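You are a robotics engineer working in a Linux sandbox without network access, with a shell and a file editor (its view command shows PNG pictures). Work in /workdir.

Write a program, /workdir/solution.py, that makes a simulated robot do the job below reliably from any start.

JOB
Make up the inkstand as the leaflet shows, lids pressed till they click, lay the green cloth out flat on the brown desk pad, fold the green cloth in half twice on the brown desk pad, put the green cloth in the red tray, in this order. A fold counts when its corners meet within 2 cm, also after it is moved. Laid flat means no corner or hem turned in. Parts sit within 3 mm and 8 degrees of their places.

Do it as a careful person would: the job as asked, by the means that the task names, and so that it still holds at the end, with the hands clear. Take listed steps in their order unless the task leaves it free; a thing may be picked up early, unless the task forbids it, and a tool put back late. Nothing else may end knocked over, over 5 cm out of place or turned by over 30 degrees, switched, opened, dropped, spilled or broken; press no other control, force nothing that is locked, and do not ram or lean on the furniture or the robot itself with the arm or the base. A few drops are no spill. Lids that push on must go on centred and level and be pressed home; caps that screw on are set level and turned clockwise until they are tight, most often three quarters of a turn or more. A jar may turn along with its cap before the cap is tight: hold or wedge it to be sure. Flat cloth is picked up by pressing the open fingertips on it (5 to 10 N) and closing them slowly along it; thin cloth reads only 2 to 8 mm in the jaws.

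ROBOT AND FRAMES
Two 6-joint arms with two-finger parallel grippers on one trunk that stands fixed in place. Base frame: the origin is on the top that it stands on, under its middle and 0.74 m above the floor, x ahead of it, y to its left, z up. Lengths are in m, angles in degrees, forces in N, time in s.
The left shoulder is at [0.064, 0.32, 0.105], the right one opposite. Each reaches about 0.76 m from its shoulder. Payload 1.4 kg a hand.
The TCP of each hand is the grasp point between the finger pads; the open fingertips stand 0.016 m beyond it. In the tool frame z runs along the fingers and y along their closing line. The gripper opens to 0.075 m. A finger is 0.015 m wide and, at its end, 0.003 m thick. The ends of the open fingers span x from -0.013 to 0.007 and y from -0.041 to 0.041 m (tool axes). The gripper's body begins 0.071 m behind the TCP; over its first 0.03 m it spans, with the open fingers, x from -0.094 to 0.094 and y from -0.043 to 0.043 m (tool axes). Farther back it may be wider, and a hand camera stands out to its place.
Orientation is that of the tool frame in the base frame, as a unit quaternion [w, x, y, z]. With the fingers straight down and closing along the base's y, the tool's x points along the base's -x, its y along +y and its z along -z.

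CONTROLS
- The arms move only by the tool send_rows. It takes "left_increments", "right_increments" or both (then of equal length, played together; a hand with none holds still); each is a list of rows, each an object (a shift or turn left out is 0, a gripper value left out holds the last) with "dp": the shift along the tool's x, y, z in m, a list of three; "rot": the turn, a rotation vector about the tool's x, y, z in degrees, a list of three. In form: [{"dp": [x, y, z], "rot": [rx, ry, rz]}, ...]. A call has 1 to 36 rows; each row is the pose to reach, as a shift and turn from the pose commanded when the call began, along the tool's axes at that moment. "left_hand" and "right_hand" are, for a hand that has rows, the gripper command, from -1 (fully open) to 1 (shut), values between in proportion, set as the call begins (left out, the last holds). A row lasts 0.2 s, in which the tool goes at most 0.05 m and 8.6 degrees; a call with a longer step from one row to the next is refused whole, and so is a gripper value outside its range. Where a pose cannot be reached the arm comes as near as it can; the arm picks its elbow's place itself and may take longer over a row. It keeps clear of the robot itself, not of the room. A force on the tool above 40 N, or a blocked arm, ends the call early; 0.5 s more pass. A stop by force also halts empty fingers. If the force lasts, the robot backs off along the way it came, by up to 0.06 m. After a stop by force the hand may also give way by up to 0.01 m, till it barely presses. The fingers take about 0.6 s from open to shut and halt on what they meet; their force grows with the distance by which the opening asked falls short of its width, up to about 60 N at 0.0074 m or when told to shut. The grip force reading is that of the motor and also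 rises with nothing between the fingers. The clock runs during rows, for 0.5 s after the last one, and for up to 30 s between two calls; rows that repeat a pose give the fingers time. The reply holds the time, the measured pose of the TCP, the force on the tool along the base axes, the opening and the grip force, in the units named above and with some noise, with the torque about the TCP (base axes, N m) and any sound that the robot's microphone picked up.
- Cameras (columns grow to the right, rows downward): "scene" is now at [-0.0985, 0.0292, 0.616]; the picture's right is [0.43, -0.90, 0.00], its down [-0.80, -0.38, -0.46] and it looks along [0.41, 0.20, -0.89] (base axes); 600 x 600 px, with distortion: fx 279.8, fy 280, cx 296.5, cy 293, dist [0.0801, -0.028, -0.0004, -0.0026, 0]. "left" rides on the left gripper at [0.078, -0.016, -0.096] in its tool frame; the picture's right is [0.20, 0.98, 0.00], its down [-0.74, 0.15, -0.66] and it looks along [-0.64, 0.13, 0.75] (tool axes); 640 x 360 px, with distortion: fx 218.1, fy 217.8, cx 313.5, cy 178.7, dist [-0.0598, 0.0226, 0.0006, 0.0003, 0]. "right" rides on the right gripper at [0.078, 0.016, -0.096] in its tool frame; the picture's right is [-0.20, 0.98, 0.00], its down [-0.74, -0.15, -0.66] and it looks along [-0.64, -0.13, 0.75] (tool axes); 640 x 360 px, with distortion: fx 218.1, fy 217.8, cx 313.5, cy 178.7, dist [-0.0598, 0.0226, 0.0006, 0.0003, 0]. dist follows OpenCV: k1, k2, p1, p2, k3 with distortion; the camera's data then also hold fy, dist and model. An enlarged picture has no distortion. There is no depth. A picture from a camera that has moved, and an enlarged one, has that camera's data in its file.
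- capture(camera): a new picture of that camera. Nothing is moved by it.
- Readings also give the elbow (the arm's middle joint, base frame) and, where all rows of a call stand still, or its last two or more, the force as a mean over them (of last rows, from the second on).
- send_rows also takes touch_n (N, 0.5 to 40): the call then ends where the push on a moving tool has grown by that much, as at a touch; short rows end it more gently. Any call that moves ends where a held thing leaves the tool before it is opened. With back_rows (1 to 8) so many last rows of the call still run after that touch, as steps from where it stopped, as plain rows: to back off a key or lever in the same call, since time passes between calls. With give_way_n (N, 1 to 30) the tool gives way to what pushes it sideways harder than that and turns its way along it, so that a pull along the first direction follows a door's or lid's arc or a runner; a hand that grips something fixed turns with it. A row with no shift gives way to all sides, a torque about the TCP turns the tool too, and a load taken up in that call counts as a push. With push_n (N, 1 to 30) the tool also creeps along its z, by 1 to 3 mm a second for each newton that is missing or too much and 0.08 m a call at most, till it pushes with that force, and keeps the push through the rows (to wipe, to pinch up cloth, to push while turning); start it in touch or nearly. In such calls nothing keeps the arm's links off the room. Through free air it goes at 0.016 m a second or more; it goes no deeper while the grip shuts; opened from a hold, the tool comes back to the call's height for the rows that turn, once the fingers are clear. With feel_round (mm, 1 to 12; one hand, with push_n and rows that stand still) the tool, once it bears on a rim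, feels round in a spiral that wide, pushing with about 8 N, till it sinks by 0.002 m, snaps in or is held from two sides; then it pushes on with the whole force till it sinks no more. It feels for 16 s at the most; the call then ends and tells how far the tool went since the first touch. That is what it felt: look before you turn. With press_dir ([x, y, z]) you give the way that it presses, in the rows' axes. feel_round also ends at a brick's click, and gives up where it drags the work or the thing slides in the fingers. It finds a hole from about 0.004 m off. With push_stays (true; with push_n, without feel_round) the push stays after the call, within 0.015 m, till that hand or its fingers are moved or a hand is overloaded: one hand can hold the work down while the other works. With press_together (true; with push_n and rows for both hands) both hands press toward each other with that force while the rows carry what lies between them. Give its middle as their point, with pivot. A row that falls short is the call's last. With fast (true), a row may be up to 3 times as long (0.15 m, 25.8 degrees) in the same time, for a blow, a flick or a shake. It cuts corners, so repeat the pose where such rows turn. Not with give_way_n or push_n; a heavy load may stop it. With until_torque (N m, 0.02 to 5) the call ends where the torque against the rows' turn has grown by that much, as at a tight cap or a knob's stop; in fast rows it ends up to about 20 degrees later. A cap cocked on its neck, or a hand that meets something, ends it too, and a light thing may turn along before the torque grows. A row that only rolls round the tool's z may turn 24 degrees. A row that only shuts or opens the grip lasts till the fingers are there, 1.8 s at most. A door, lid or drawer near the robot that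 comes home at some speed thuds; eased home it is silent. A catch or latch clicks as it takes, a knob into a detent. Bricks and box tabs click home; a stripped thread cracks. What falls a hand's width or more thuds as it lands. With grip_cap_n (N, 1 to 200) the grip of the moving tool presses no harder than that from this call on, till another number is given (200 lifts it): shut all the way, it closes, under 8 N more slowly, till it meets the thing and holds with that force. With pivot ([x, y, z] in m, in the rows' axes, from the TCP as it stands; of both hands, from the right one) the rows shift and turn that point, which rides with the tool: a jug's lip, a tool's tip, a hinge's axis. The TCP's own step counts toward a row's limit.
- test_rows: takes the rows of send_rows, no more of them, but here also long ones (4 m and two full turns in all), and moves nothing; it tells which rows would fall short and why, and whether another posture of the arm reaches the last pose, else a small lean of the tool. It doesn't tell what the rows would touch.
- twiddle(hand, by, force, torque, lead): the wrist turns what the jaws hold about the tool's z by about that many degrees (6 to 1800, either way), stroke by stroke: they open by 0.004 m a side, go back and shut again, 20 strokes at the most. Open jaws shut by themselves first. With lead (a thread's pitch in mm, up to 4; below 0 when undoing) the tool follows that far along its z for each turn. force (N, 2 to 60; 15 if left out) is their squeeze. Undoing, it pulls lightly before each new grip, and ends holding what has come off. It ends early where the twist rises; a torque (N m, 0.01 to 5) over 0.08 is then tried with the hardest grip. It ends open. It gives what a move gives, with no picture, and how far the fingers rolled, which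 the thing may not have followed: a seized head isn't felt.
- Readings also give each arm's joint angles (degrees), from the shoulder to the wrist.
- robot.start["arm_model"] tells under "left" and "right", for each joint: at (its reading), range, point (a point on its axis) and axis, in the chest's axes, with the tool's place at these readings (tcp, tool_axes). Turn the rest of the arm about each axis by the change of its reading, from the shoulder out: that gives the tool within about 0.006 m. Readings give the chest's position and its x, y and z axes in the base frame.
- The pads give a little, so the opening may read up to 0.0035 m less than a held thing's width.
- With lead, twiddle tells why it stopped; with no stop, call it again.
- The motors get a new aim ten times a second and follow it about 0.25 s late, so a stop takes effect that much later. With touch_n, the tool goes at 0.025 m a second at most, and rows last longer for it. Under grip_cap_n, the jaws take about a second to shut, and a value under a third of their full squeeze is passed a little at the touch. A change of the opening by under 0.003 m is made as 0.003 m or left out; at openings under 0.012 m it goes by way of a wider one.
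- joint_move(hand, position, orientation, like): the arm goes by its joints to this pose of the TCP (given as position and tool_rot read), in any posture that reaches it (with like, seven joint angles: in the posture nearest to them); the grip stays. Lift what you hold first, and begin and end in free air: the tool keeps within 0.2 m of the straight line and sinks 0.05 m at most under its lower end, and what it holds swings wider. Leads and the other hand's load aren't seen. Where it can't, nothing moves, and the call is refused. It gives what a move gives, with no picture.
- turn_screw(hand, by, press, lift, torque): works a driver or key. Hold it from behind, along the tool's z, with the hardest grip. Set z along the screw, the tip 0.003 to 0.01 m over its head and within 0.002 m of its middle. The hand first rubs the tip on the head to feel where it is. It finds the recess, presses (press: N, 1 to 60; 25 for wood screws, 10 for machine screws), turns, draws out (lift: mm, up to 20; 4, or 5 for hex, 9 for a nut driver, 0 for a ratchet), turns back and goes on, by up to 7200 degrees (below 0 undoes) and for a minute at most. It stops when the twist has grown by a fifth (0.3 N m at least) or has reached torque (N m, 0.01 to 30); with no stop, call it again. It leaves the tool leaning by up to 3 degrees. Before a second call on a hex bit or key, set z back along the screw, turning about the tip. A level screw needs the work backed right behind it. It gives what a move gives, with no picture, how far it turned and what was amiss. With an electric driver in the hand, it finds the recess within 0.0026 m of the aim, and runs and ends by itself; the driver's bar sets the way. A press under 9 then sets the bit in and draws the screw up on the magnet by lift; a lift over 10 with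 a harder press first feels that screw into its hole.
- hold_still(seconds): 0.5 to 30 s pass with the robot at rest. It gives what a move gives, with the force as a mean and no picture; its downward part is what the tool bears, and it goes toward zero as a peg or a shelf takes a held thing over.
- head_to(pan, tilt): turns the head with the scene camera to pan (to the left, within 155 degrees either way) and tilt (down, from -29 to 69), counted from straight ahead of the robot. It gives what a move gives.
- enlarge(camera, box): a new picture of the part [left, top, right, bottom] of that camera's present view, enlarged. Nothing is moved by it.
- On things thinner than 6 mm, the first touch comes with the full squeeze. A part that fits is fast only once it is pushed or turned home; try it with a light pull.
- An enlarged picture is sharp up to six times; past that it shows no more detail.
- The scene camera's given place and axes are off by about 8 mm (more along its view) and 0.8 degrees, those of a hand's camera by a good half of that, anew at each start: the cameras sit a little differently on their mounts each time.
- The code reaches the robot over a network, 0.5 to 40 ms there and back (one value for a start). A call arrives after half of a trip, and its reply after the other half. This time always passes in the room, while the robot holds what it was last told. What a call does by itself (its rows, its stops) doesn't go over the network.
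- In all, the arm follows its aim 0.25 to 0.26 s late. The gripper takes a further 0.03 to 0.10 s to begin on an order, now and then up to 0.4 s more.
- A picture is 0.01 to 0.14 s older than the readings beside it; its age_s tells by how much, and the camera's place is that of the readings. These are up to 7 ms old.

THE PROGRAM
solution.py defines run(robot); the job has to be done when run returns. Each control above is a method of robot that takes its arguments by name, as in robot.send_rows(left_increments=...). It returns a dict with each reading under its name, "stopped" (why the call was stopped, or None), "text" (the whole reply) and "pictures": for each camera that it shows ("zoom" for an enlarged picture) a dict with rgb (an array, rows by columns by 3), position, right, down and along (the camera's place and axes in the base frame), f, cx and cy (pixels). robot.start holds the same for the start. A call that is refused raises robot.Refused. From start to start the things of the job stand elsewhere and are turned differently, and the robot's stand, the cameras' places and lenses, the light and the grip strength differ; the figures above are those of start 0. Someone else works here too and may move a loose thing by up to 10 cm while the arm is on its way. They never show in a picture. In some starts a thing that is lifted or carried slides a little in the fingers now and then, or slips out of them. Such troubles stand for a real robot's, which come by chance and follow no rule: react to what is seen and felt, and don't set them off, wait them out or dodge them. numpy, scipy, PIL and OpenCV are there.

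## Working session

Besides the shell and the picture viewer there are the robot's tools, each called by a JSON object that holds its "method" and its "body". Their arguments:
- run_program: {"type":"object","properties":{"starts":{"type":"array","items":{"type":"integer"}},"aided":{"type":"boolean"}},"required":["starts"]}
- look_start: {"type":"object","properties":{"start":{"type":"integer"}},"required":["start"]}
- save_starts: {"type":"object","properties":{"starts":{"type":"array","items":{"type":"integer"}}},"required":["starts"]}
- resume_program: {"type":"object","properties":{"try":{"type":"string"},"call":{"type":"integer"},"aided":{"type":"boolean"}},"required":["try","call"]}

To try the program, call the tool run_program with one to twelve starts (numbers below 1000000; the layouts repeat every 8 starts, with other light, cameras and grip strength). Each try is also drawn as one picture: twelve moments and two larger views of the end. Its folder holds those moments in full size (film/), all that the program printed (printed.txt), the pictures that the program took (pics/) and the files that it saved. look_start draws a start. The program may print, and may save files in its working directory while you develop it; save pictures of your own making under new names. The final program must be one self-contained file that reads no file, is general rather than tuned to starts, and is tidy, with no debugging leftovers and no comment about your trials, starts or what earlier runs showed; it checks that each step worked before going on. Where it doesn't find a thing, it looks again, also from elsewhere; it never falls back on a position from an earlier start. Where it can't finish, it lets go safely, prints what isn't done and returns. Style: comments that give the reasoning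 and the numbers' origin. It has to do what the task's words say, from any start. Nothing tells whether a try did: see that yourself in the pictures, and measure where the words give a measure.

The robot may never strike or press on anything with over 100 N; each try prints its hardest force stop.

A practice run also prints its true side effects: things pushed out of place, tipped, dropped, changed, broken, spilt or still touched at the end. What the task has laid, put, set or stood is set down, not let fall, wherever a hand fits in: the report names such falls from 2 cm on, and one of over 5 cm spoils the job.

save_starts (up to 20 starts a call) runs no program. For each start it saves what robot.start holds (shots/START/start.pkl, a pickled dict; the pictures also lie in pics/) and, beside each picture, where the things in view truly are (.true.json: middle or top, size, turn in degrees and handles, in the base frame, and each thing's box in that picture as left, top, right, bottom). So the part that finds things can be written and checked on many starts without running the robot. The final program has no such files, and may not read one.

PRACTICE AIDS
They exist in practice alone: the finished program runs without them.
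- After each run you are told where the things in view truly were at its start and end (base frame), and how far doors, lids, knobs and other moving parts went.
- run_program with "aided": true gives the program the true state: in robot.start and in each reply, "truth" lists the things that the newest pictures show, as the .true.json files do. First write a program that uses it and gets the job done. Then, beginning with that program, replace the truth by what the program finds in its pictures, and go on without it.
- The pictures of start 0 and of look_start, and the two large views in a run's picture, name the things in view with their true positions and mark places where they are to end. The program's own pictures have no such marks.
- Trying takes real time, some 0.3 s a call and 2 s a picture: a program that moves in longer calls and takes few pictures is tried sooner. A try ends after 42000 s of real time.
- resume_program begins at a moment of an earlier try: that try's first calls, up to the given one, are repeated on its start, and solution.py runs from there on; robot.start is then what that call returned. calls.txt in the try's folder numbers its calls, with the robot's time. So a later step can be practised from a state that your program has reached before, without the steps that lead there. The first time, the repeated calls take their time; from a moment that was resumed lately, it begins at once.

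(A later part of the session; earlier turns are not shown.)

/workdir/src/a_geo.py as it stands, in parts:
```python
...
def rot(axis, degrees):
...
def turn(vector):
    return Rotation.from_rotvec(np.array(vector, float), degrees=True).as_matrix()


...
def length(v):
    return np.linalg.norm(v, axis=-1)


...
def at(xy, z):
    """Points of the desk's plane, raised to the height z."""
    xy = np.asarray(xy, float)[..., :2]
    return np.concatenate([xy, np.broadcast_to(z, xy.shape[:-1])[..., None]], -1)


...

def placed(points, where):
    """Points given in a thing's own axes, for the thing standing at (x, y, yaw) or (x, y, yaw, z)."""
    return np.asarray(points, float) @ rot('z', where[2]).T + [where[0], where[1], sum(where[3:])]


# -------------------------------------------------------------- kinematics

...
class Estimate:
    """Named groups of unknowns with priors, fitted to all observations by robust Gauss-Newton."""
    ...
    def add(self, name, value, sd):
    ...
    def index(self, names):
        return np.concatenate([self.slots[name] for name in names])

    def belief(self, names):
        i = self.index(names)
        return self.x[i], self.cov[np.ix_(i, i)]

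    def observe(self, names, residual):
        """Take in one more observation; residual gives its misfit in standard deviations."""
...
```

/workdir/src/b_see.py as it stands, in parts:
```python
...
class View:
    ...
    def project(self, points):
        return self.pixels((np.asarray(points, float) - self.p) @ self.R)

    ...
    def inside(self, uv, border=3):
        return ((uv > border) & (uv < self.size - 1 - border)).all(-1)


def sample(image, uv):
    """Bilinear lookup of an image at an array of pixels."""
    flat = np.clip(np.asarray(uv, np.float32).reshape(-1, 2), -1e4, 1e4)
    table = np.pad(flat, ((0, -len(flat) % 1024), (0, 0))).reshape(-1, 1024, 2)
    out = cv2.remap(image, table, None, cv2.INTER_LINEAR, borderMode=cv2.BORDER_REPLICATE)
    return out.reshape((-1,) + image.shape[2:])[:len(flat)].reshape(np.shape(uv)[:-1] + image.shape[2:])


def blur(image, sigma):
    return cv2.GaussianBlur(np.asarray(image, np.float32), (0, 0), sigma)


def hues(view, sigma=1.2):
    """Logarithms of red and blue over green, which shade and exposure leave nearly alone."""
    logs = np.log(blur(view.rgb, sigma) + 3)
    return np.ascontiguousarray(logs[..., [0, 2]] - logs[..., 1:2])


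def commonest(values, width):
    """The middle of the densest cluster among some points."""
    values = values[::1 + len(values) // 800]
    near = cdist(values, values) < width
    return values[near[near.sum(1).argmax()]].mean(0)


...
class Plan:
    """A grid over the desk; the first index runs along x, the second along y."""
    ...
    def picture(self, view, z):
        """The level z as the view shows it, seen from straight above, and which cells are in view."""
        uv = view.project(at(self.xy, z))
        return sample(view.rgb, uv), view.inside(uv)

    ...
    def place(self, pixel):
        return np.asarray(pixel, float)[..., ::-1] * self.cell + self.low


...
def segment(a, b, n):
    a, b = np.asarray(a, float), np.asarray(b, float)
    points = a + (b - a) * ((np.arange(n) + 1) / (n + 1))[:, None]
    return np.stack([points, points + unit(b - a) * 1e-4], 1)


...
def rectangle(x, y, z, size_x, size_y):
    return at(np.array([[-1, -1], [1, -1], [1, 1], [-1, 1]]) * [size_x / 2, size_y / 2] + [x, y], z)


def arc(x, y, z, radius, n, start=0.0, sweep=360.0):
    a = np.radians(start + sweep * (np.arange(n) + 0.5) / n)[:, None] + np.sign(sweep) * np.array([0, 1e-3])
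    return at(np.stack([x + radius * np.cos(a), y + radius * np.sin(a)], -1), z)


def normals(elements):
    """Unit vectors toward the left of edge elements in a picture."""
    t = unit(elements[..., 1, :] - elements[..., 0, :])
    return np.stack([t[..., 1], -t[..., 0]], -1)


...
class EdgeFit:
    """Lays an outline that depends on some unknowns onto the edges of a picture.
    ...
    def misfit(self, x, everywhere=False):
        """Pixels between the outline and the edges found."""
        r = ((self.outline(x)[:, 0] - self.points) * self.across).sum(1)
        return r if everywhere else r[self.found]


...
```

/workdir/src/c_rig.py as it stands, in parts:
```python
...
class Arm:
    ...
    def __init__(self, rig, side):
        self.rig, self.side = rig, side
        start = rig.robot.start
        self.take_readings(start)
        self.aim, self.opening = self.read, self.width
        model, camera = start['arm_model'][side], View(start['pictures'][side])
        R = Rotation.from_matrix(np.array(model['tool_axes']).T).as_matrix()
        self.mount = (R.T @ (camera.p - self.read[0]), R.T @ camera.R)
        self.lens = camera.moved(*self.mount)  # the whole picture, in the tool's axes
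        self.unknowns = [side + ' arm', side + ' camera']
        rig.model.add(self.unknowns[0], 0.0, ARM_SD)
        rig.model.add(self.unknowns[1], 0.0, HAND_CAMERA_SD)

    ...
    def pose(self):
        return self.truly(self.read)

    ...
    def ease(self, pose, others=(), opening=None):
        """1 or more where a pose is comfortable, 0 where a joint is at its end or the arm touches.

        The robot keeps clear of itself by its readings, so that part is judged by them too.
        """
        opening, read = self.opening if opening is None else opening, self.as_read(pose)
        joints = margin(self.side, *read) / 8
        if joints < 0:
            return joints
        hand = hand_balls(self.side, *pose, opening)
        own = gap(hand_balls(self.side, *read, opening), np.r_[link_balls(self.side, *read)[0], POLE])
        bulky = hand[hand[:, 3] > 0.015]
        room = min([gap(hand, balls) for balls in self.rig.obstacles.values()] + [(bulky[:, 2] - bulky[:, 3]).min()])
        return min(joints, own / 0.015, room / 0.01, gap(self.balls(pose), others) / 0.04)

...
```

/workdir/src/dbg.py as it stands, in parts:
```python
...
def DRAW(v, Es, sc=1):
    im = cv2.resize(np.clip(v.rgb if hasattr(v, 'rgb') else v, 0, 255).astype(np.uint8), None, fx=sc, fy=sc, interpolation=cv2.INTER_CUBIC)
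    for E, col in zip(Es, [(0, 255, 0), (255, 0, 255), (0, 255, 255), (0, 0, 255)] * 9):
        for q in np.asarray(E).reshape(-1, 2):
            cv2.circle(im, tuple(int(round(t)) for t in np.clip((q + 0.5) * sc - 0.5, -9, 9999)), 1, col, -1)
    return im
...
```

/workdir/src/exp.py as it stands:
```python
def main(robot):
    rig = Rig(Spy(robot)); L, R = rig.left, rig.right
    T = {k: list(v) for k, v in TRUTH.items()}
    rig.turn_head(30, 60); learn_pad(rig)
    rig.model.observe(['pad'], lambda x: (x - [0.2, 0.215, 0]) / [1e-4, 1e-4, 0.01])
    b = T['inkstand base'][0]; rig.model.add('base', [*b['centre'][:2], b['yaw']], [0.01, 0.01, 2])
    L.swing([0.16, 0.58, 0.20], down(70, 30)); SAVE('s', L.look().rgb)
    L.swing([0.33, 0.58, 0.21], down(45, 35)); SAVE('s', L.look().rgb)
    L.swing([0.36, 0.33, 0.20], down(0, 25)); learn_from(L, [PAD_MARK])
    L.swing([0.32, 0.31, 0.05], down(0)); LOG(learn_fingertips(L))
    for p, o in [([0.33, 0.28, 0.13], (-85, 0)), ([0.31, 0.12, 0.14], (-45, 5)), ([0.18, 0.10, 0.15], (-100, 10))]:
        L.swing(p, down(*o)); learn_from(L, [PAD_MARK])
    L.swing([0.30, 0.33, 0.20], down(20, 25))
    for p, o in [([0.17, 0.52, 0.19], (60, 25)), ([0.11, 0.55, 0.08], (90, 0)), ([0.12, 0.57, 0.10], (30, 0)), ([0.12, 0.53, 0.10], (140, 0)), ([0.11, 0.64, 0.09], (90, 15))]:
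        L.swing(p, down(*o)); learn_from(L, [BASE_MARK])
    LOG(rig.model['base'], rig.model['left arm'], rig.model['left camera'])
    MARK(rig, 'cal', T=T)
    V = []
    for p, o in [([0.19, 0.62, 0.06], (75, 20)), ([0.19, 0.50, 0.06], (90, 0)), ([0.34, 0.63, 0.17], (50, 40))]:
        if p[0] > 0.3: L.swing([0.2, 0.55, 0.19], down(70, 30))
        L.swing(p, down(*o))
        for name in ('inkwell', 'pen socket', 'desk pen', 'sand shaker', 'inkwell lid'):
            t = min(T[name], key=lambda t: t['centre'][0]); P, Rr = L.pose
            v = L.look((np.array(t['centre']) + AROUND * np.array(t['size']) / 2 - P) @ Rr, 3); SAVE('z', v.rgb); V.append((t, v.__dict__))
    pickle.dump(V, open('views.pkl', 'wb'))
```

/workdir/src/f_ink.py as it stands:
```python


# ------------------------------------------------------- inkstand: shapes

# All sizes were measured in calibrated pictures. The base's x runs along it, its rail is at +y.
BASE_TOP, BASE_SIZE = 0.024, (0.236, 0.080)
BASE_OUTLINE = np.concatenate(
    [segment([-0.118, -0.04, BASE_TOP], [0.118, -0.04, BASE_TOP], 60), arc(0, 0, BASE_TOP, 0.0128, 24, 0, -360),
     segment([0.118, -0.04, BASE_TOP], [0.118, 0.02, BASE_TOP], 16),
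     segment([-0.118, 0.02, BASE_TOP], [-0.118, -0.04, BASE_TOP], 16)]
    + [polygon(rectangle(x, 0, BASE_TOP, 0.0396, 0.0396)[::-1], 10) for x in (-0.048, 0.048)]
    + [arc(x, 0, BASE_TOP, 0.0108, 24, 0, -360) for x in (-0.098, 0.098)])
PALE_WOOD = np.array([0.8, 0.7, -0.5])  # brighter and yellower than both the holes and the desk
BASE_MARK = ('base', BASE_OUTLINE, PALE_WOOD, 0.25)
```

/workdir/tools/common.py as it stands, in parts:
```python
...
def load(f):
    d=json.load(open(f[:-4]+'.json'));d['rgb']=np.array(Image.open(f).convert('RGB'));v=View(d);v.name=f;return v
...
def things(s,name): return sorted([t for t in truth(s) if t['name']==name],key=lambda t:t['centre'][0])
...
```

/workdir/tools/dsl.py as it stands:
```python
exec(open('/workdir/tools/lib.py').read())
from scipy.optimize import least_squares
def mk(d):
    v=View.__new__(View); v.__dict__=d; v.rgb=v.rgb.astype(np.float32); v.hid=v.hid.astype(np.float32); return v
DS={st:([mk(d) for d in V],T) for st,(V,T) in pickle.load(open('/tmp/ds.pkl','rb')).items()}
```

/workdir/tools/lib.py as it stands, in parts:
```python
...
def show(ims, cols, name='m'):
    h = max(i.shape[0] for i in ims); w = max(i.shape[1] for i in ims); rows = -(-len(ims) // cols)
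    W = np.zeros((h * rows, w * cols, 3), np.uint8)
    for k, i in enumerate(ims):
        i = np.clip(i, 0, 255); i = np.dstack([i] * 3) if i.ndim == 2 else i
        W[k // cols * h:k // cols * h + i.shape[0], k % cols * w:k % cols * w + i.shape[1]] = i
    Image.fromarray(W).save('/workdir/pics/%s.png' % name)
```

View /workdir/pics/m.png

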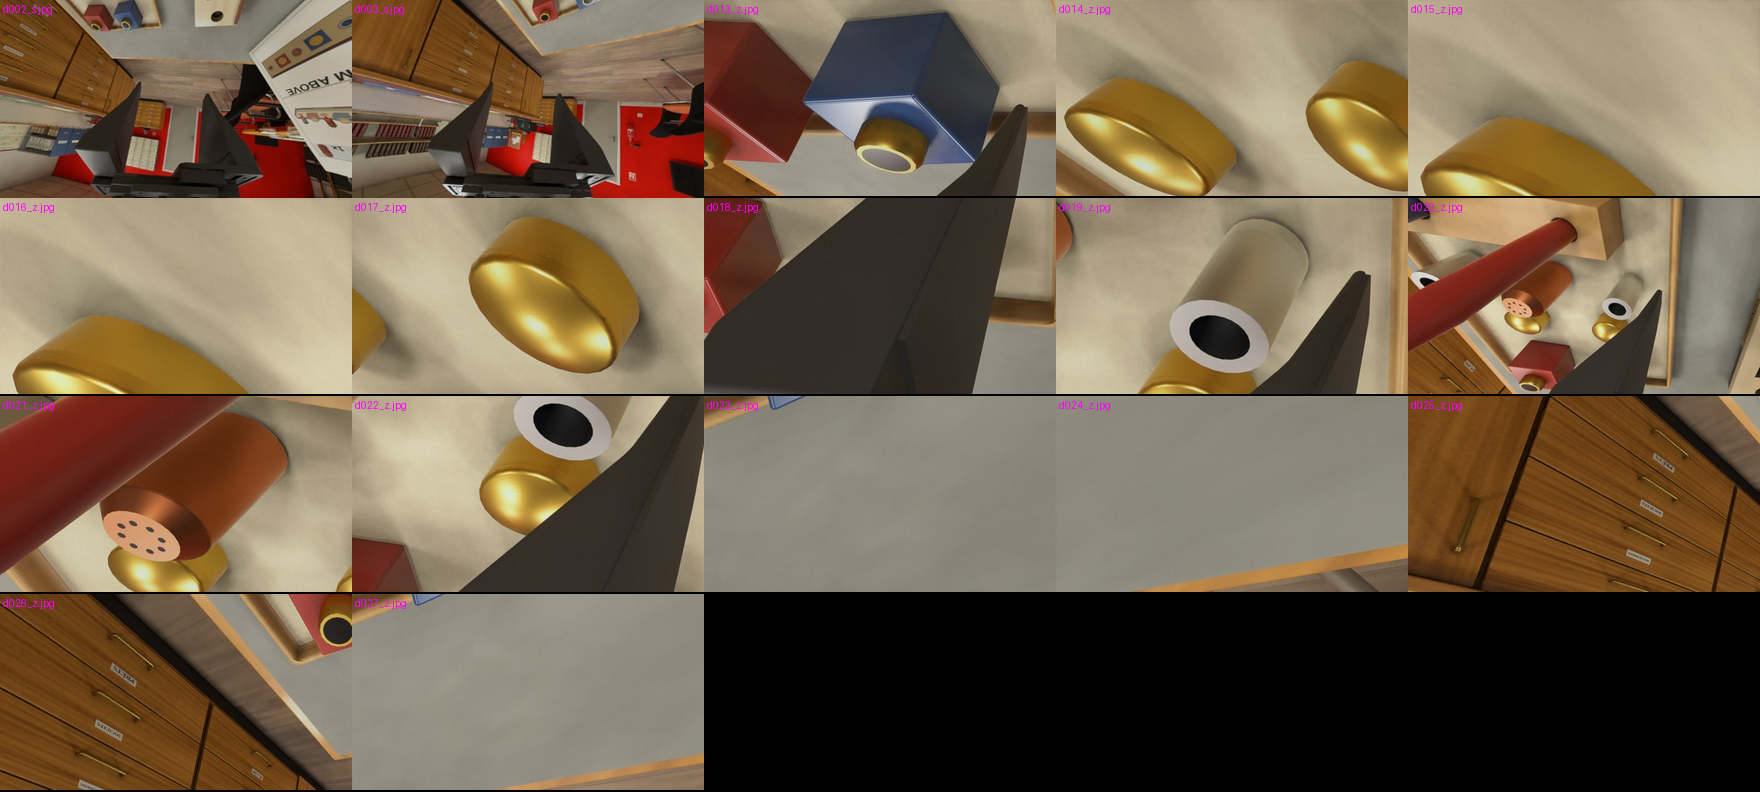

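```bash
cd /workdir && python3 - <<'E'
s=open('src/b_see.py').read()
s=s.replace('''def normals(elements):''','''def lathe(*profile):
    """Points on a round body whose profile is given as (radius, height) in mm."""
    return np.concatenate([arc(0, 0, z / 1000, radius / 1000, 48)[:, 0] for radius, z in profile])


def contour(body, uv, n):
    """The outline of a convex body, given as points together with their pixels in some picture."""
    hull = cv2.convexHull(uv.astype(np.float32), clockwise=True, returnPoints=False).ravel()
    hull = np.r_[hull, hull[0]]
    way = np.r_[0, np.cumsum(length(np.diff(uv[hull], axis=0)))]
    stops = way[-1] * ((np.arange(n)[:, None] + [0.5, 0.501]) / n)
    return np.stack([np.interp(stops, way, part) for part in body[hull].T], -1)


def normals(elements):''')
open('src/b_see.py','w').write(s)
E
cat > tools/shape.py <<'E'
exec(open('/workdir/tools/dsl.py').read())
RED=np.array([1,-.6,-.4]);BLUE=np.array([-1,.1,.9]);GOLD=np.array([.5,.5,-1]);COP=np.array([1,-.5,-.5]);DARK=-np.array([.4,.4,.2])
def well(g,v,w,t):
    box=np.r_[rectangle(0,0,0,g[0]/1e3,g[0]/1e3),rectangle(0,0,g[1]/1e3,g[0]/1e3,g[0]/1e3)]
    return [(box,t),(lathe((g[2],g[1]),(g[2],g[3])),np.array([-.3,1.3,-1])),(arc(0,0,g[5]/1e3,g[4]/1e3,40),DARK)]
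M={'inkwell':([38,34,10,43,8,43],well),
 'pen socket':([10,34,6,34,9,3],lambda g,v,w,t:[(lathe((g[4],0),(g[0],g[5]),(g[0],g[1])),None),(arc(0,0,g[1]/1e3,g[0]/1e3,40),None),(arc(0,0,g[3]/1e3,g[2]/1e3,40),None)]),
 'sand shaker':([12,41,9,45,11,2],lambda g,v,w,t:[(lathe((g[4],0),(g[0],g[5]),(g[0],g[1]),(g[2],g[3])),COP)]),
 'inkwell lid':([14,14,12,16,18,19],lambda g,v,w,t:[(lathe((g[0],0),(g[1],g[2]),(11,g[3]),(6,g[4]),(1,g[5])),GOLD)]),
 'desk pen':([5,6,6,5,3.5,122],lambda g,v,w,t:[(lathe((g[0],32),(g[1],50),(g[2],70),(g[3],95),(g[4],119),(1.5,g[5])),t)])}
extra=[mk(dict(d,hid=np.zeros((360,640)))) for t,d in pickle.load(open('/workdir/runs/043_start0/views.pkl','rb'))[:10]]
ims=[]
for name,(g0,fn) in M.items():
  g=np.array(g0,float)
  for it in range(2):
    est=Estimate(); est.add('g',g,[1.]*6); n=0; best=[]
    for st,(V,T) in DS.items():
      for v in V+(extra if st==0 else []):
        if v.f[0]<300: continue
        ts=sorted([t for t in T if t['name']==name],key=lambda t:t['centre'][0])
        for k,t in enumerate(ts):
            w=np.array([*t['centre'][:2],t['yaw'],0.005]); tint=[BLUE,RED][k^(name=='desk pen')]
            c=v.project(t['centre'])
            if not v.inside(c,10) or sample(v.hid,c)>0: continue
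            parts=fn(g,v,w,tint); tints=None if parts[0][1] is None else np.concatenate([np.tile(p[1],(40,1)) for p in parts])
            uvs=[v.project(placed(b,w)) for b,_ in parts]
            def out(x,v=v,w=w,uvs=uvs,tint=tint):
                return v.project(placed(np.concatenate([b if b.ndim==3 else contour(b,uv,40) for (b,_),uv in zip(fn(x[:6],v,w,tint),uvs)]),x[6:]))
            sd=[.001,.001,.7 if name=='inkwell' else .01,.0003]
            fit=EdgeFit(v,out,np.r_[g,w],np.diag([.4]*6+sd)**2,tints,v.hid,0.3)
            if fit.share>0.7 and fit.count>25:
                n+=1; est.add('w%d'%n,w,sd); est.terms.append((est.index(['g','w%d'%n]),lambda x,f=fit:f.misfit(x)/.3)); best.append((v.f[0]*fit.count,n,fit))
    est.observe(['g'],lambda x:x*0); g=est['g']
    print(name,n,g.round(2),np.sqrt(np.diag(est.belief(['g'])[1])).round(2),np.std(np.concatenate([t(est.x[i]) for i,t in est.terms]))*.3)
  for _,n,f in sorted(best,reverse=True)[:2]:
    uv=f.outline(est.belief(['g','w%d'%n])[0])[:,0]; ims.append(DRAW(f.view,[uv[f.found],uv[~f.found]]))
show(ims,3)
E
time python3 tools/shape.py
```

```text
inkwell 49 [37.15 33.59  9.66 41.33  6.84 43.12] [0.02 0.02 0.01 0.03 0.   0.02] 0.4729168437205617
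inkwell 48 [37.1  33.67  9.67 41.27  6.83 43.18] [0.02 0.03 0.01 0.03 0.   0.02] 0.3916812513542496
pen socket 24 [ 9.88 33.42  5.95 33.35  9.9   1.91] [0.01 0.07 0.01 0.07 0.06 0.23] 0.5107487229789501
pen socket 24 [ 9.88 33.55  5.95 33.48  9.81  1.91] [0.01 0.04 0.01 0.04 0.02 1.  ] 0.7330491482349127
sand shaker 13 [11.67 39.91  8.26 44.43 11.23  0.8 ] [0.02 0.18 0.18 0.22 0.16 0.23] 0.32470123785938987
sand shaker 13 [11.69 39.57  8.35 44.25 11.38  0.56] [0.02 0.19 0.16 0.22 0.18 0.24] 0.3168464126313567
inkwell lid 23 [13.79 13.84 14.03 16.63 18.   19.  ] [0.01 0.01 0.05 0.03 1.   1.  ] 0.310590152399596
inkwell lid 24 [13.72 13.8  14.29 16.56 18.   19.  ] [0.01 0.01 0.03 0.03 1.   1.  ] 0.2735116940906938
desk pen 6 [  5.95   6.04   5.94   6.06   3.62 121.56] [0.08 0.04 0.04 0.03 0.04 0.18] 0.54091226615267
desk pen 5 [  6.22   6.01   5.94   6.13   3.53 121.27] [0.06 0.04 1.   0.03 0.04 0.16] 0.46150795099051484
real	0m21.160s
user	0m39.235s
sys	0m0.259s
```

View /workdir/pics/m.png

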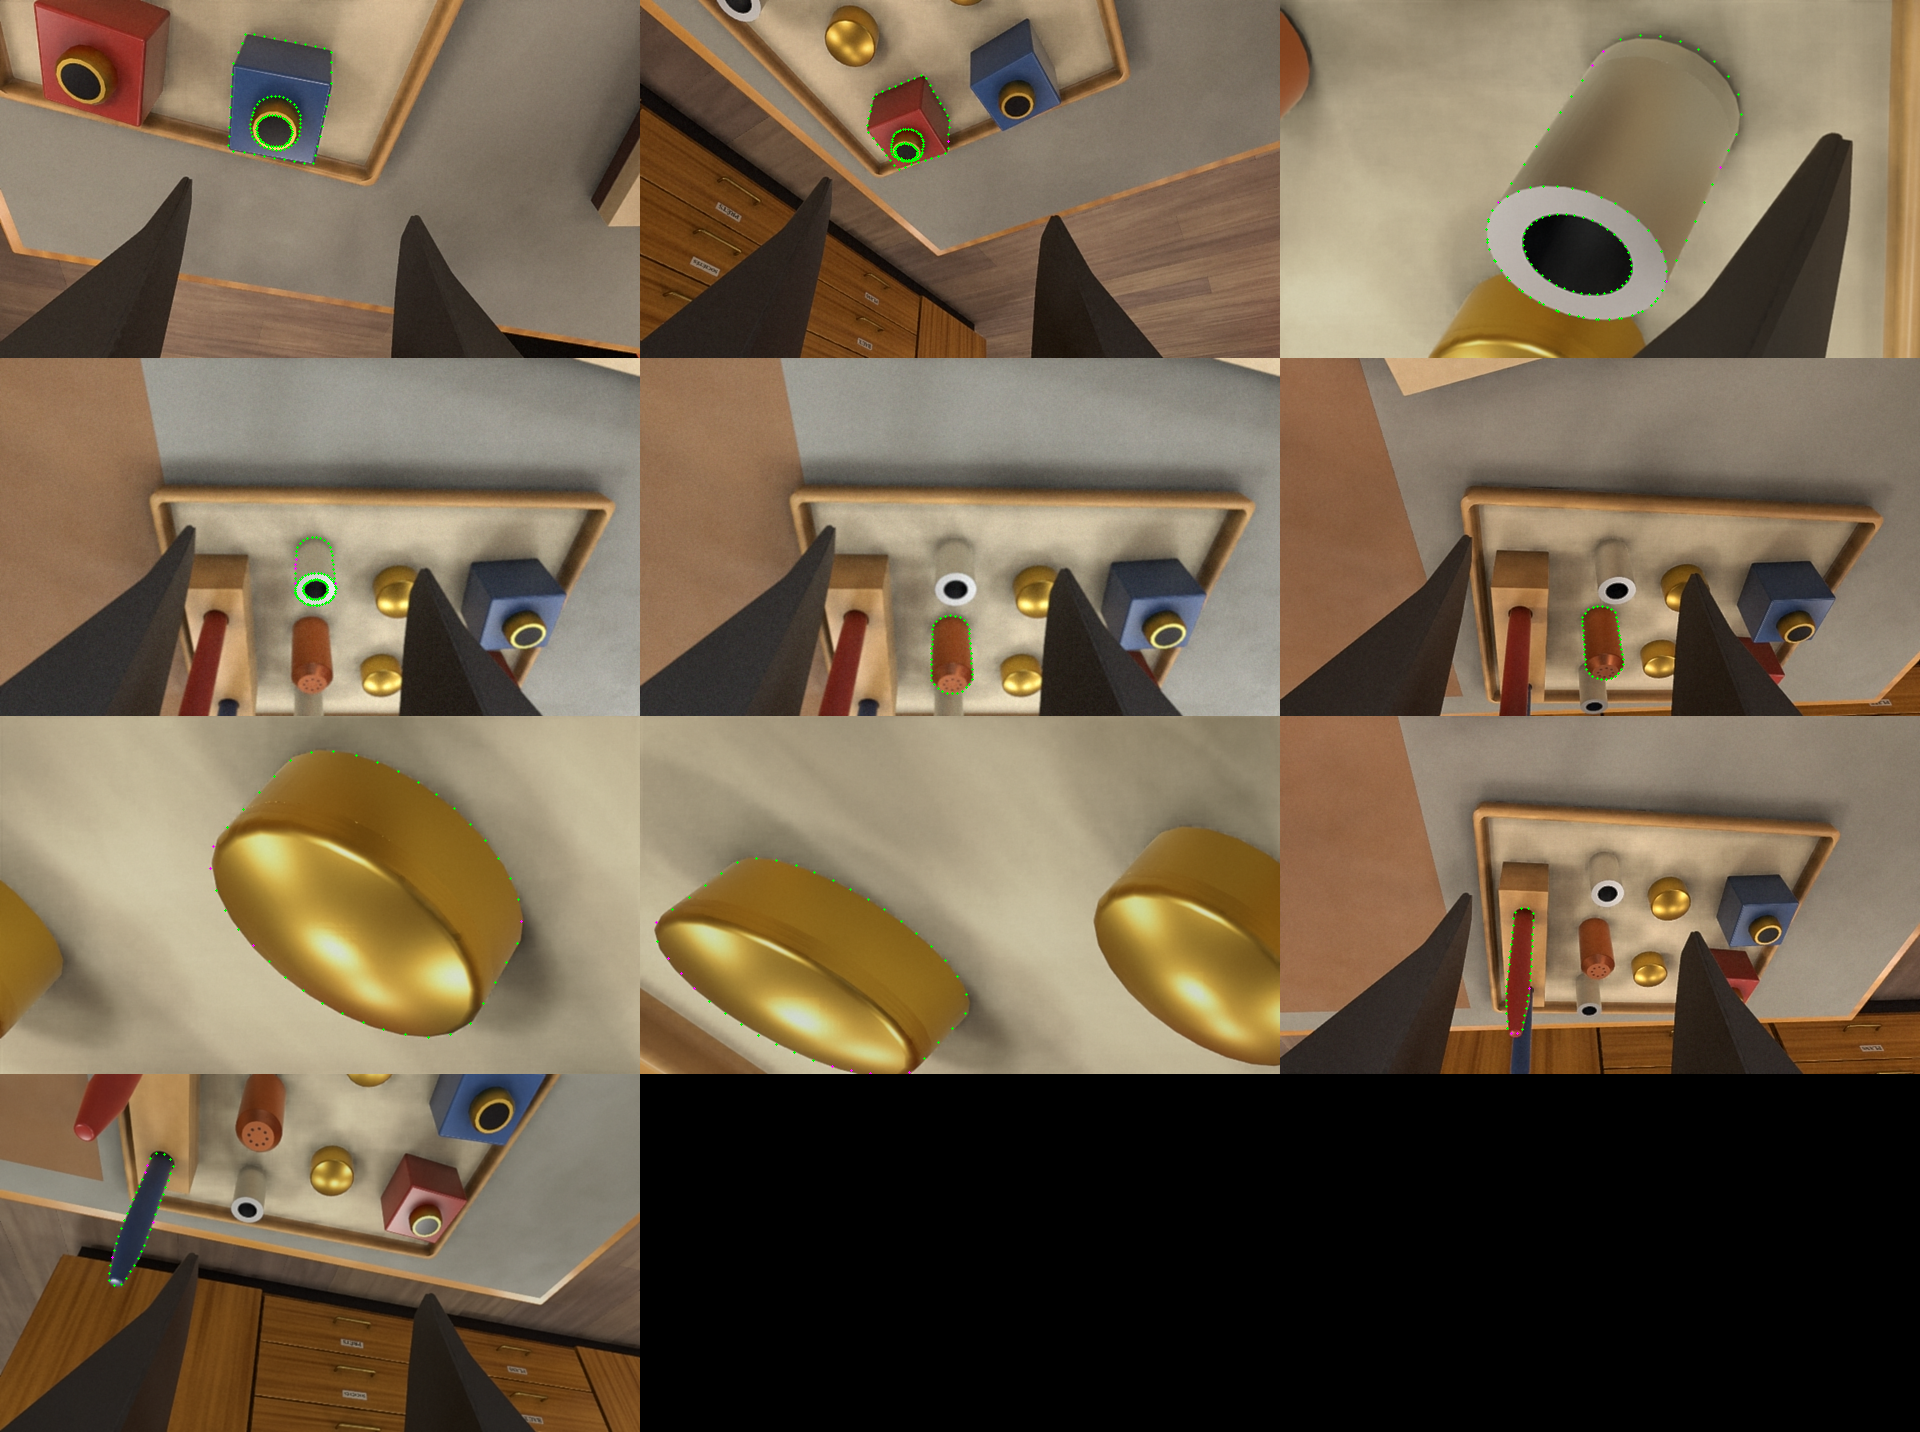

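```bash
cd /workdir
cat > /tmp/t1.py <<'E'
exec(open('/workdir/tools/dsl.py').read())
from collections import defaultdict
D=defaultdict(list)
for st,(V,T) in DS.items():
  for v in V:
    if v.f[0]<300 or int(v.name[:3])<45: continue
    h=np.dstack([hues(v),np.log(blur(v.rgb,1.2).max(-1)+3)])
    tr=[t for t in T if t['name']=='inkstand parts tray'][0]; w=[*tr['centre'][:2],tr['yaw']]
    def S(P):
        uv=v.project(P); uv=uv[v.inside(uv)&(sample(v.hid,uv)==0)]; return sample(h,uv) if len(uv) else np.zeros((0,3))
    desk=np.median(S(placed(np.r_[segment([-.1,.12,0],[.14,.12,0],30)[:,0],segment([.14,-.1,0],[.14,.12,0],30)[:,0]],w)),0)
    D['desk abs'].append(desk[None])
    D['floor'].append(S(placed(segment([0,0,.005],[.1,0,.005],10)[:,0],w))-desk)
    D['rim'].append(S(placed(segment([-.1,.092,.012],[.1,.092,.012],10)[:,0],w))-desk)
    D['block'].append(S(placed(segment([-.075,.05,.037],[-.095,.05,.037],10)[:,0],w))-desk)
    for name in ('inkwell','pen socket','sand shaker','inkwell lid','desk pen'):
        for k,t in enumerate(sorted([t for t in T if t['name']==name],key=lambda t:t['centre'][0])):
            w=np.array([*t['centre'][:2],t['yaw'],0.005]); add=lambda n,*p: D[n].append(S(placed(lathe(*p)[::4],w))-desk)
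            if name=='inkwell': add(['blue','red'][k]+' top',(16,34)); add(['blue','red'][k]+' side',(3,5)); add('ink',(3,43))
            if name=='pen socket': add('bore',(3,34)); add('ring',(8,34))
            if name=='sand shaker': add('copper',(5,10),(5,25),(5,40))
            if name=='inkwell lid': add('gold',(9,3),(9,14),(3,10))
            if name=='desk pen': add(['red','blue'][k]+' pen',(2,50),(2,70),(2,100))
for k,v in D.items():
    v=np.concatenate(v); print('%-10s'%k,len(v),*[np.nanpercentile(v[:,i],[3,15,50,85,97]).round(2) for i in range(3)])
E
python3 /tmp/t1.py 2>/dev/null
```

```text
desk abs   28 [0.02 0.02 0.05 0.09 0.09] [-0.18 -0.17 -0.11 -0.06 -0.06] [4.82 4.89 4.97 5.06 5.09]
floor      180 [-0.13  0.04  0.05  0.07  0.08] [-0.12 -0.11 -0.09 -0.08  0.3 ] [-0.53 -0.03  0.16  0.37  0.42]
rim        131 [0.2  0.21 0.22 0.24 0.25] [-0.41 -0.39 -0.36 -0.33 -0.3 ] [0.04 0.12 0.22 0.28 0.34]
block      80 [0.2  0.21 0.25 0.27 0.28] [-0.44 -0.43 -0.39 -0.31 -0.26] [0.11 0.12 0.19 0.23 0.3 ]
blue top   308 [-0.4  -0.34 -0.22 -0.07  0.07] [-0.26  0.2   0.4   0.5   0.52] [-0.49 -0.38 -0.22 -0.02  0.29]
blue side  319 [-0.41 -0.36 -0.29 -0.13 -0.11] [0.23 0.27 0.46 0.51 0.54] [-0.97 -0.9  -0.42 -0.16 -0.03]
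ink        540 [-0.03 -0.01  0.02  0.07  0.14] [-0.29  0.03  0.07  0.1   0.14] [-1.71 -1.44 -1.07 -0.19  0.29]
red top    224 [0.12 0.25 0.69 0.96 1.04] [-0.26 -0.09 -0.02  0.04  0.07] [-0.1  -0.02  0.11  0.27  0.39]
red side   240 [0.22 0.54 0.89 1.07 1.14] [-0.21 -0.15 -0.05  0.02  0.07] [-0.42 -0.2   0.02  0.14  0.36]
bore       215 [-0.13 -0.05 -0.02  0.01  0.16] [-0.01  0.04  0.08  0.14  0.25] [-2.65 -2.23 -1.76 -1.31 -0.88]
ring       217 [-0.04 -0.03 -0.02  0.    0.07] [-0.06  0.04  0.06  0.08  0.09] [-0.17  0.08  0.28  0.4   0.48]
copper     432 [0.49 0.51 0.63 0.67 0.69] [-0.78 -0.74 -0.6  -0.37 -0.33] [-0.37 -0.25 -0.14  0.08  0.2 ]
gold       940 [0.03 0.16 0.22 0.27 0.3 ] [-1.11 -0.94 -0.86 -0.71 -0.47] [-0.2  -0.09  0.11  0.38  0.51]
red pen    264 [0.93 0.95 1.01 1.06 1.12] [-0.32 -0.28 -0.23 -0.17 -0.14] [-0.44 -0.38 -0.27 -0.21 -0.17]
blue pen   246 [-0.23 -0.19 -0.15  0.06  1.04] [-0.19  0.25  0.37  0.42  0.46] [-1.01 -0.89 -0.76 -0.56 -0.16]
```

```bash
cd /workdir && python3 - <<'E'
s=open('src/a_geo.py').read()
a=s.index('def placed'); b=s.index('# -------------------------------------------------------------- kinematics')
s=s[:a]+'''def pose_of(where):
    """The pose (p, R) of a place, which is (x, y, yaw) and may go on with z and tilts about x and y."""
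    x, y, yaw, z, *tilts = np.r_[where, 0, 0, 0][:6]
    return np.array([x, y, z]), turn([*tilts, 0]) @ rot('z', yaw)


def placed(points, where):
    """Points given in a thing's own axes, for the thing standing at this place."""
    p, R = pose_of(where)
    return np.asarray(points, float) @ R.T + p


'''+s[b:]
open('src/a_geo.py','w').write(s)

s=open('src/c_rig.py').read()
s=s.replace('''        self.aim, self.opening = self.read, self.width
''','''        self.aim, self.opening = self.read, self.width
        self.load = np.zeros((0, 4))  # balls that fill what it holds, in the tool's axes
        self.yaw = self.pitch = 0.0   # how it last stood on the cloth
''')
s=s.replace('''        bulky = hand[hand[:, 3] > 0.015]
''','''        bulky = hand[hand[:, 3] > 0.015]
        hand = np.r_[hand, np.c_[self.load[:, :3] @ pose[1].T + pose[0], self.load[:, 3]]]
''')
open('src/c_rig.py','w').write(s)
E
cat >> src/f_ink.py <<'E'
HOLE_FLOOR, TRAY_FLOOR = 0.008, 0.005
WORK = Plan((0.0, 0.28), (0.44, 0.80), 0.002)  # the desk beside the left arm
# What sets a part off from its ground, as weights for the logarithms of red, green and blue.
TINTS = {'red': [1.0, -0.6, -0.4], 'blue': [-1.0, 0.1, 0.9], 'gold': [0.5, 0.5, -1.0], 'neck': [-0.3, 1.3, -1.0],
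         'copper': [1.0, -0.5, -0.5], 'dark': [-0.4, -0.4, -0.2], 'steel': [-0.7, -0.5, 2.0]}


def colours(view):
    """How surely each pixel has each colour; the ramps lie between the hues measured on the things."""
    hue, bright = hues(view, 0.8), np.log(blur(view.rgb.max(-1), 0.8) + 3)
    grey = (length(hue) < 0.4) & (bright > np.median(bright))
    a, b = np.moveaxis(hue - (commonest(hue[grey], 0.04) if grey.any() else 0), -1, 0)
    bright -= np.percentile(bright, 70)

    def ramp(value, start, end):
        return np.clip((value - start) / (end - start), 0, 1).astype(np.float32)

    lit = ramp(bright, -1.7, -1.3)
    return {'red': ramp(a + b, 0.15, 0.35) * ramp(a, 0.15, 0.3) * lit, 'blue': ramp(b - a, 0.2, 0.35) * lit,
            'gold': ramp(-b - a, 0.25, 0.45) * lit, 'copper': ramp(a, 0.35, 0.48) * ramp(a + b, 0.45, 0.25) * lit,
            'dark': ramp(bright, -0.5, -1.0), 'steel': ramp(np.hypot(a, b), 0.35, 0.2) * ramp(bright, -0.6, -0.2)}


class Part:
    """A part of the inkstand: its shape (in mm), where it is and where it belongs.

    slot is its place along the base; host is the part that it goes on or in, if not the base.
    """

    def __init__(self, kind, colour, slot, host=None):
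        self.kind, self.slot, self.host = kind, slot, host
        self.name = '%s %s' % (colour, kind)
        self.where, self.seated = None, False
        self.entry, self.home = BASE_TOP, HOLE_FLOOR  # heights of its foot on entering and when home
        self.edges = []  # inner edges that show besides its outline
        # Each sign is a colour, whether it must or must not show, and the points where.
        if kind == 'inkwell':
            self.width, self.height, self.grasp = 0.038, 0.043, 0.020
            self.body = np.r_[rectangle(0, 0, 0, 0.0374, 0.0374), rectangle(0, 0, 0.0338, 0.0374, 0.0374)]
            self.edges = [('neck', lathe((9.75, 34), (9.75, 41.3))), ('dark', lathe((6.9, 43.1)))]
            self.signs = [(colour, 1, lathe((16, 4), (16, 34))), ('gold', 1, lathe((8.5, 40)))]
        elif kind == 'lid':
            self.width, self.height, self.grasp = 0.028, 0.019, 0.003
            self.body = lathe((13.9, 0), (13.9, 14.3), (11, 16.6), (6, 18.3), (1, 19))
            self.signs = [(colour, 1, lathe((11, 3), (11, 13), (4, 10))), (colour, 0, lathe((24, 9)))]
            self.entry, self.home = HOLE_FLOOR + 0.043, HOLE_FLOOR + 0.034
        elif kind == 'socket':
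            self.width, self.height, self.grasp = 0.020, 0.034, 0.020
            self.body = lathe((10, 34))  # its sides mirror whatever it stands on
            self.edges = [('dark', lathe((6, 34)))]
            self.signs = [(colour, 1, lathe((8.2, 34))), ('dark', 1, lathe((4, 34)))]
        elif kind == 'shaker':
            self.width, self.height, self.grasp = 0.024, 0.045, 0.023
            self.body = lathe((11.4, 0), (11.9, 2), (11.9, 40), (8.4, 44.8))
            self.signs = [(colour, 1, lathe((9, 4), (9, 22), (8, 40))), (colour, 0, lathe((22, 22)))]
        else:
            self.width, self.height, self.grasp = 0.012, 0.122, 0.062
            self.body = lathe((6, 32), (6, 95), (3.6, 119), (1.5, 121.6))
            self.signs = [(colour, 1, lathe((3, 45), (3, 70), (3, 95), (1, 115))), (colour, 0, lathe((16, 55), (14, 100)))]
            self.entry, self.home = HOLE_FLOOR + 0.034, HOLE_FLOOR + 0.006
        self.edges = [(colour, self.body)] + self.edges

    def balls(self, where=(0, 0, 0)):
        radius = min(self.width / 2, 0.009)
        spots = rectangle(0, 0, 0, *[self.width - 2 * radius] * 2) * (1.1 if self.kind == 'inkwell' else 0.75)
        levels = np.linspace(radius, self.height - radius, 2 + int(self.height / 0.02))
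        return np.c_[placed(np.concatenate([at(spots, z) for z in levels]), where), np.full(4 * len(levels), radius)]

    def likeness(self, view, shades, spots):
        """From 0 to 1, how much the picture looks as if the part stood on each of these spots."""
        score = 1.0
        for colour, wanted, points in self.signs:
            uv = view.project(spots[..., None, :] + points[::6])
            share = sample(shades[colour], uv) * view.inside(uv)
            score = score * (share if wanted else 1 - share).mean(-1)
        return score

    def fit(self, view, hidden, where, sd, frame=(np.zeros(3), np.eye(3))):
        """Lay the part's edges on a picture, starting from a place that is given in some frame."""
        def pixels(points, x):
            return view.project(placed(points, x) @ frame[1].T + frame[0])

        outline = np.concatenate([contour(body, pixels(body, where), 48) for _, body in self.edges])
        tints = np.repeat([TINTS[colour] for colour, _ in self.edges], 48, 0)
        return EdgeFit(view, lambda x: pixels(outline, x), where, np.diag(np.square(sd)), tints, hidden, 0.3)

    def sightings(self, view, hidden, shades):
        """Places at which a part like this one stands upright in a picture, the surest first."""
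        score = self.likeness(view, {colour: shade * (1 - hidden) for colour, shade in shades.items()},
                              at(WORK.xy, TRAY_FLOOR))
        score, found = blur(score, 0.7), []
        while score.max() > 0.2 and len(found) < 3:
            spot = WORK.xy[np.unravel_index(score.argmax(), score.shape)]
            sure = score.max()
            score[length(WORK.xy - spot) < 0.025] = 0
            square = self.kind == 'inkwell'
            sd = [0.002, 0.002, 10 if square else 0.01, 0.0002, 0.01, 0.01]
            fit = max((self.fit(view, hidden, [*spot, yaw, TRAY_FLOOR, 0, 0], sd) for yaw in range(0, 90, 30 if square else 90)),
                      key=lambda fit: fit.count)
            fit = self.fit(view, hidden, fit.x, np.multiply(sd, 0.3))
            fit.sure = sure
            found.append(fit)
        return found
E
cat > /tmp/t1.py <<'E'
exec(open('/workdir/tools/dsl.py').read())
from collections import defaultdict
P=[(Part('inkwell','blue',0),'inkwell',[0]),(Part('inkwell','red',0),'inkwell',[1]),(Part('lid','gold',0),'inkwell lid',[0,1]),(Part('socket','steel',0),'pen socket',[0,1]),(Part('shaker','copper',0),'sand shaker',[0]),(Part('pen','red',0),'desk pen',[0]),(Part('pen','blue',0),'desk pen',[1])]
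G=defaultdict(list);B=defaultdict(list);M=defaultdict(list)
for st,(V,T) in DS.items():
  for v in V:
    if v.f[0]>300 or v.name[:3] not in('002','039','044','056','059','063','066'): continue
    sh=colours(v)
    for p,name,ks in P:
        ts=np.array([sorted([t['centre'] for t in T if t['name']==name])[k] for k in ks]); hit=set()
        for f in p.sightings(v,v.hid,sh):
            d=length(ts[:,:2]-f.x[:2])
            if d.min()<0.008: hit.add(d.argmin()); G[p.name].append([f.sure,f.share,f.count,d.min()*1000])
            else: B[p.name].append((st,v.name[:3],round(float(f.sure),2),round(f.share,2),f.count,round(d.min(),3)))
        for k,t in enumerate(ts):
            uv=v.project(t+p.body-[0,0,p.height/2])
            if k not in hit and (v.inside(uv)&(sample(v.hid,uv)==0)).mean()>0.9: M[p.name].append((st,v.name[:3]))
for p,_,_ in P:
    g=np.array(G[p.name]); print(p.name,len(g),*[np.percentile(g[:,i],[0,20,50,100]).round(2) for i in range(4)],'\n   bad',B[p.name][:8],len(B[p.name]),'\n   miss',M[p.name])
E
time python3 /tmp/t1.py
```

```text
blue inkwell 18 [0.21 0.23 0.25 0.38] [0.65 0.72 0.89 0.94] [ 85.  101.4 127.5 136. ] [0.33 0.94 1.25 4.16] 
   bad [(0, '063', 0.2, 0.28, 40, 0.219), (4, '063', 0.21, 0.15, 19, 0.36)] 2 
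   miss [(0, '002'), (1, '002'), (4, '002')]
red inkwell 6 [0.21 0.25 0.25 0.37] [0.79 0.85 0.92 0.99] [ 66.  114.  131.5 142. ] [0.31 0.89 1.36 3.1 ] 
   bad [(0, '039', 0.51, 0.42, 60, 0.03), (0, '039', 0.37, 0.19, 28, 0.055), (0, '039', 0.35, 0.4, 58, 0.032), (0, '063', 0.34, 0.2, 29, 0.201), (0, '063', 0.28, 0.26, 33, 0.201), (0, '066', 0.25, 0.13, 15, 0.216), (0, '066', 0.23, 0.23, 26, 0.196), (1, '039', 0.53, 0.36, 52, 0.033)] 22 
   miss [(0, '039'), (0, '044'), (0, '059'), (1, '039'), (1, '044'), (1, '056'), (3, '039'), (3, '059'), (4, '044'), (4, '059')]
gold lid 46 [0.38 0.71 0.87 0.96] [0.87 0.96 1.   1.03] [18.  29.  46.5 48. ] [0.09 0.42 0.7  3.79] 
   bad [(0, '002', 0.6, 0.32, 9, 0.206), (0, '002', 0.38, 0.08, 2, 0.188), (0, '002', 0.34, 0.27, 13, 0.24), (0, '039', 0.48, 0.32, 14, 0.164), (0, '044', 0.38, 0.31, 15, 0.075), (0, '056', 0.36, 0.5, 24, 0.084), (0, '059', 0.38, 0.23, 11, 0.072), (0, '063', 0.66, 0.51, 18, 0.174)] 38 
   miss []
steel socket 28 [0.32 0.46 0.53 0.72] [0.69 0.96 1.   1.  ] [46.  92.4 96.  96. ] [0.06 0.39 0.68 3.32] 
   bad [(0, '002', 0.43, 0.19, 18, 0.172), (0, '002', 0.41, 0.25, 24, 0.191), (0, '002', 0.41, 0.16, 15, 0.182), (0, '039', 0.44, 0.26, 25, 0.151), (0, '039', 0.42, 0.28, 27, 0.195), (0, '039', 0.41, 0.28, 27, 0.168), (0, '044', 0.42, 0.33, 32, 0.153), (0, '044', 0.41, 0.27, 26, 0.179)] 55 
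   miss [(1, '039'), (3, '039'), (4, '039'), (4, '063'), (4, '066')]
copper shaker 21 [0.38 0.58 0.68 0.84] [0.83 0.96 1.   1.03] [23. 35. 46. 48.] [0.12 0.31 0.59 2.7 ] 
   bad [(0, '002', 0.33, 0.15, 7, 0.291), (0, '002', 0.31, 0.17, 5, 0.254), (0, '002', 0.28, 0.1, 5, 0.259), (0, '039', 0.52, 0.6, 18, 0.019), (0, '039', 0.39, 0.16, 5, 0.06), (0, '044', 0.22, 0.35, 17, 0.129), (0, '056', 0.26, 0.25, 12, 0.119), (0, '059', 0.23, 0.17, 8, 0.02)] 51 
   miss []
red pen 14 [0.71 0.73 0.77 0.81] [0.27 0.58 0.84 0.94] [13.  27.8 40.5 45. ] [0.65 0.76 1.83 7.81] 
   bad [(0, '002', 0.38, 0.11, 4, 0.132), (0, '002', 0.36, 0.21, 5, 0.157), (0, '002', 0.33, 0.2, 7, 0.146), (0, '039', 0.36, 0.17, 8, 0.132), (0, '039', 0.34, 0.17, 8, 0.124), (0, '039', 0.31, 0.15, 7, 0.135), (0, '044', 0.38, 0.12, 6, 0.143), (0, '044', 0.38, 0.12, 6, 0.129)] 70 
   miss []
blue pen 14 [0.4  0.46 0.57 0.82] [0.4  0.62 0.72 1.  ] [16.  22.6 32.  48. ] [1.05 1.89 2.69 5.4 ] 
   bad [(0, '002', 0.31, 0.1, 5, 0.181), (0, '002', 0.29, 0.21, 10, 0.199), (0, '039', 0.33, 0.17, 8, 0.181), (0, '039', 0.3, 0.16, 7, 0.209), (0, '039', 0.3, 0.19, 9, 0.223), (0, '044', 0.36, 0.12, 6, 0.184), (0, '044', 0.33, 0.1, 5, 0.152), (0, '044', 0.32, 0.17, 8, 0.159)] 68 
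   miss []
real	0m52.347s
user	1m14.027s
sys	0m4.304s
```

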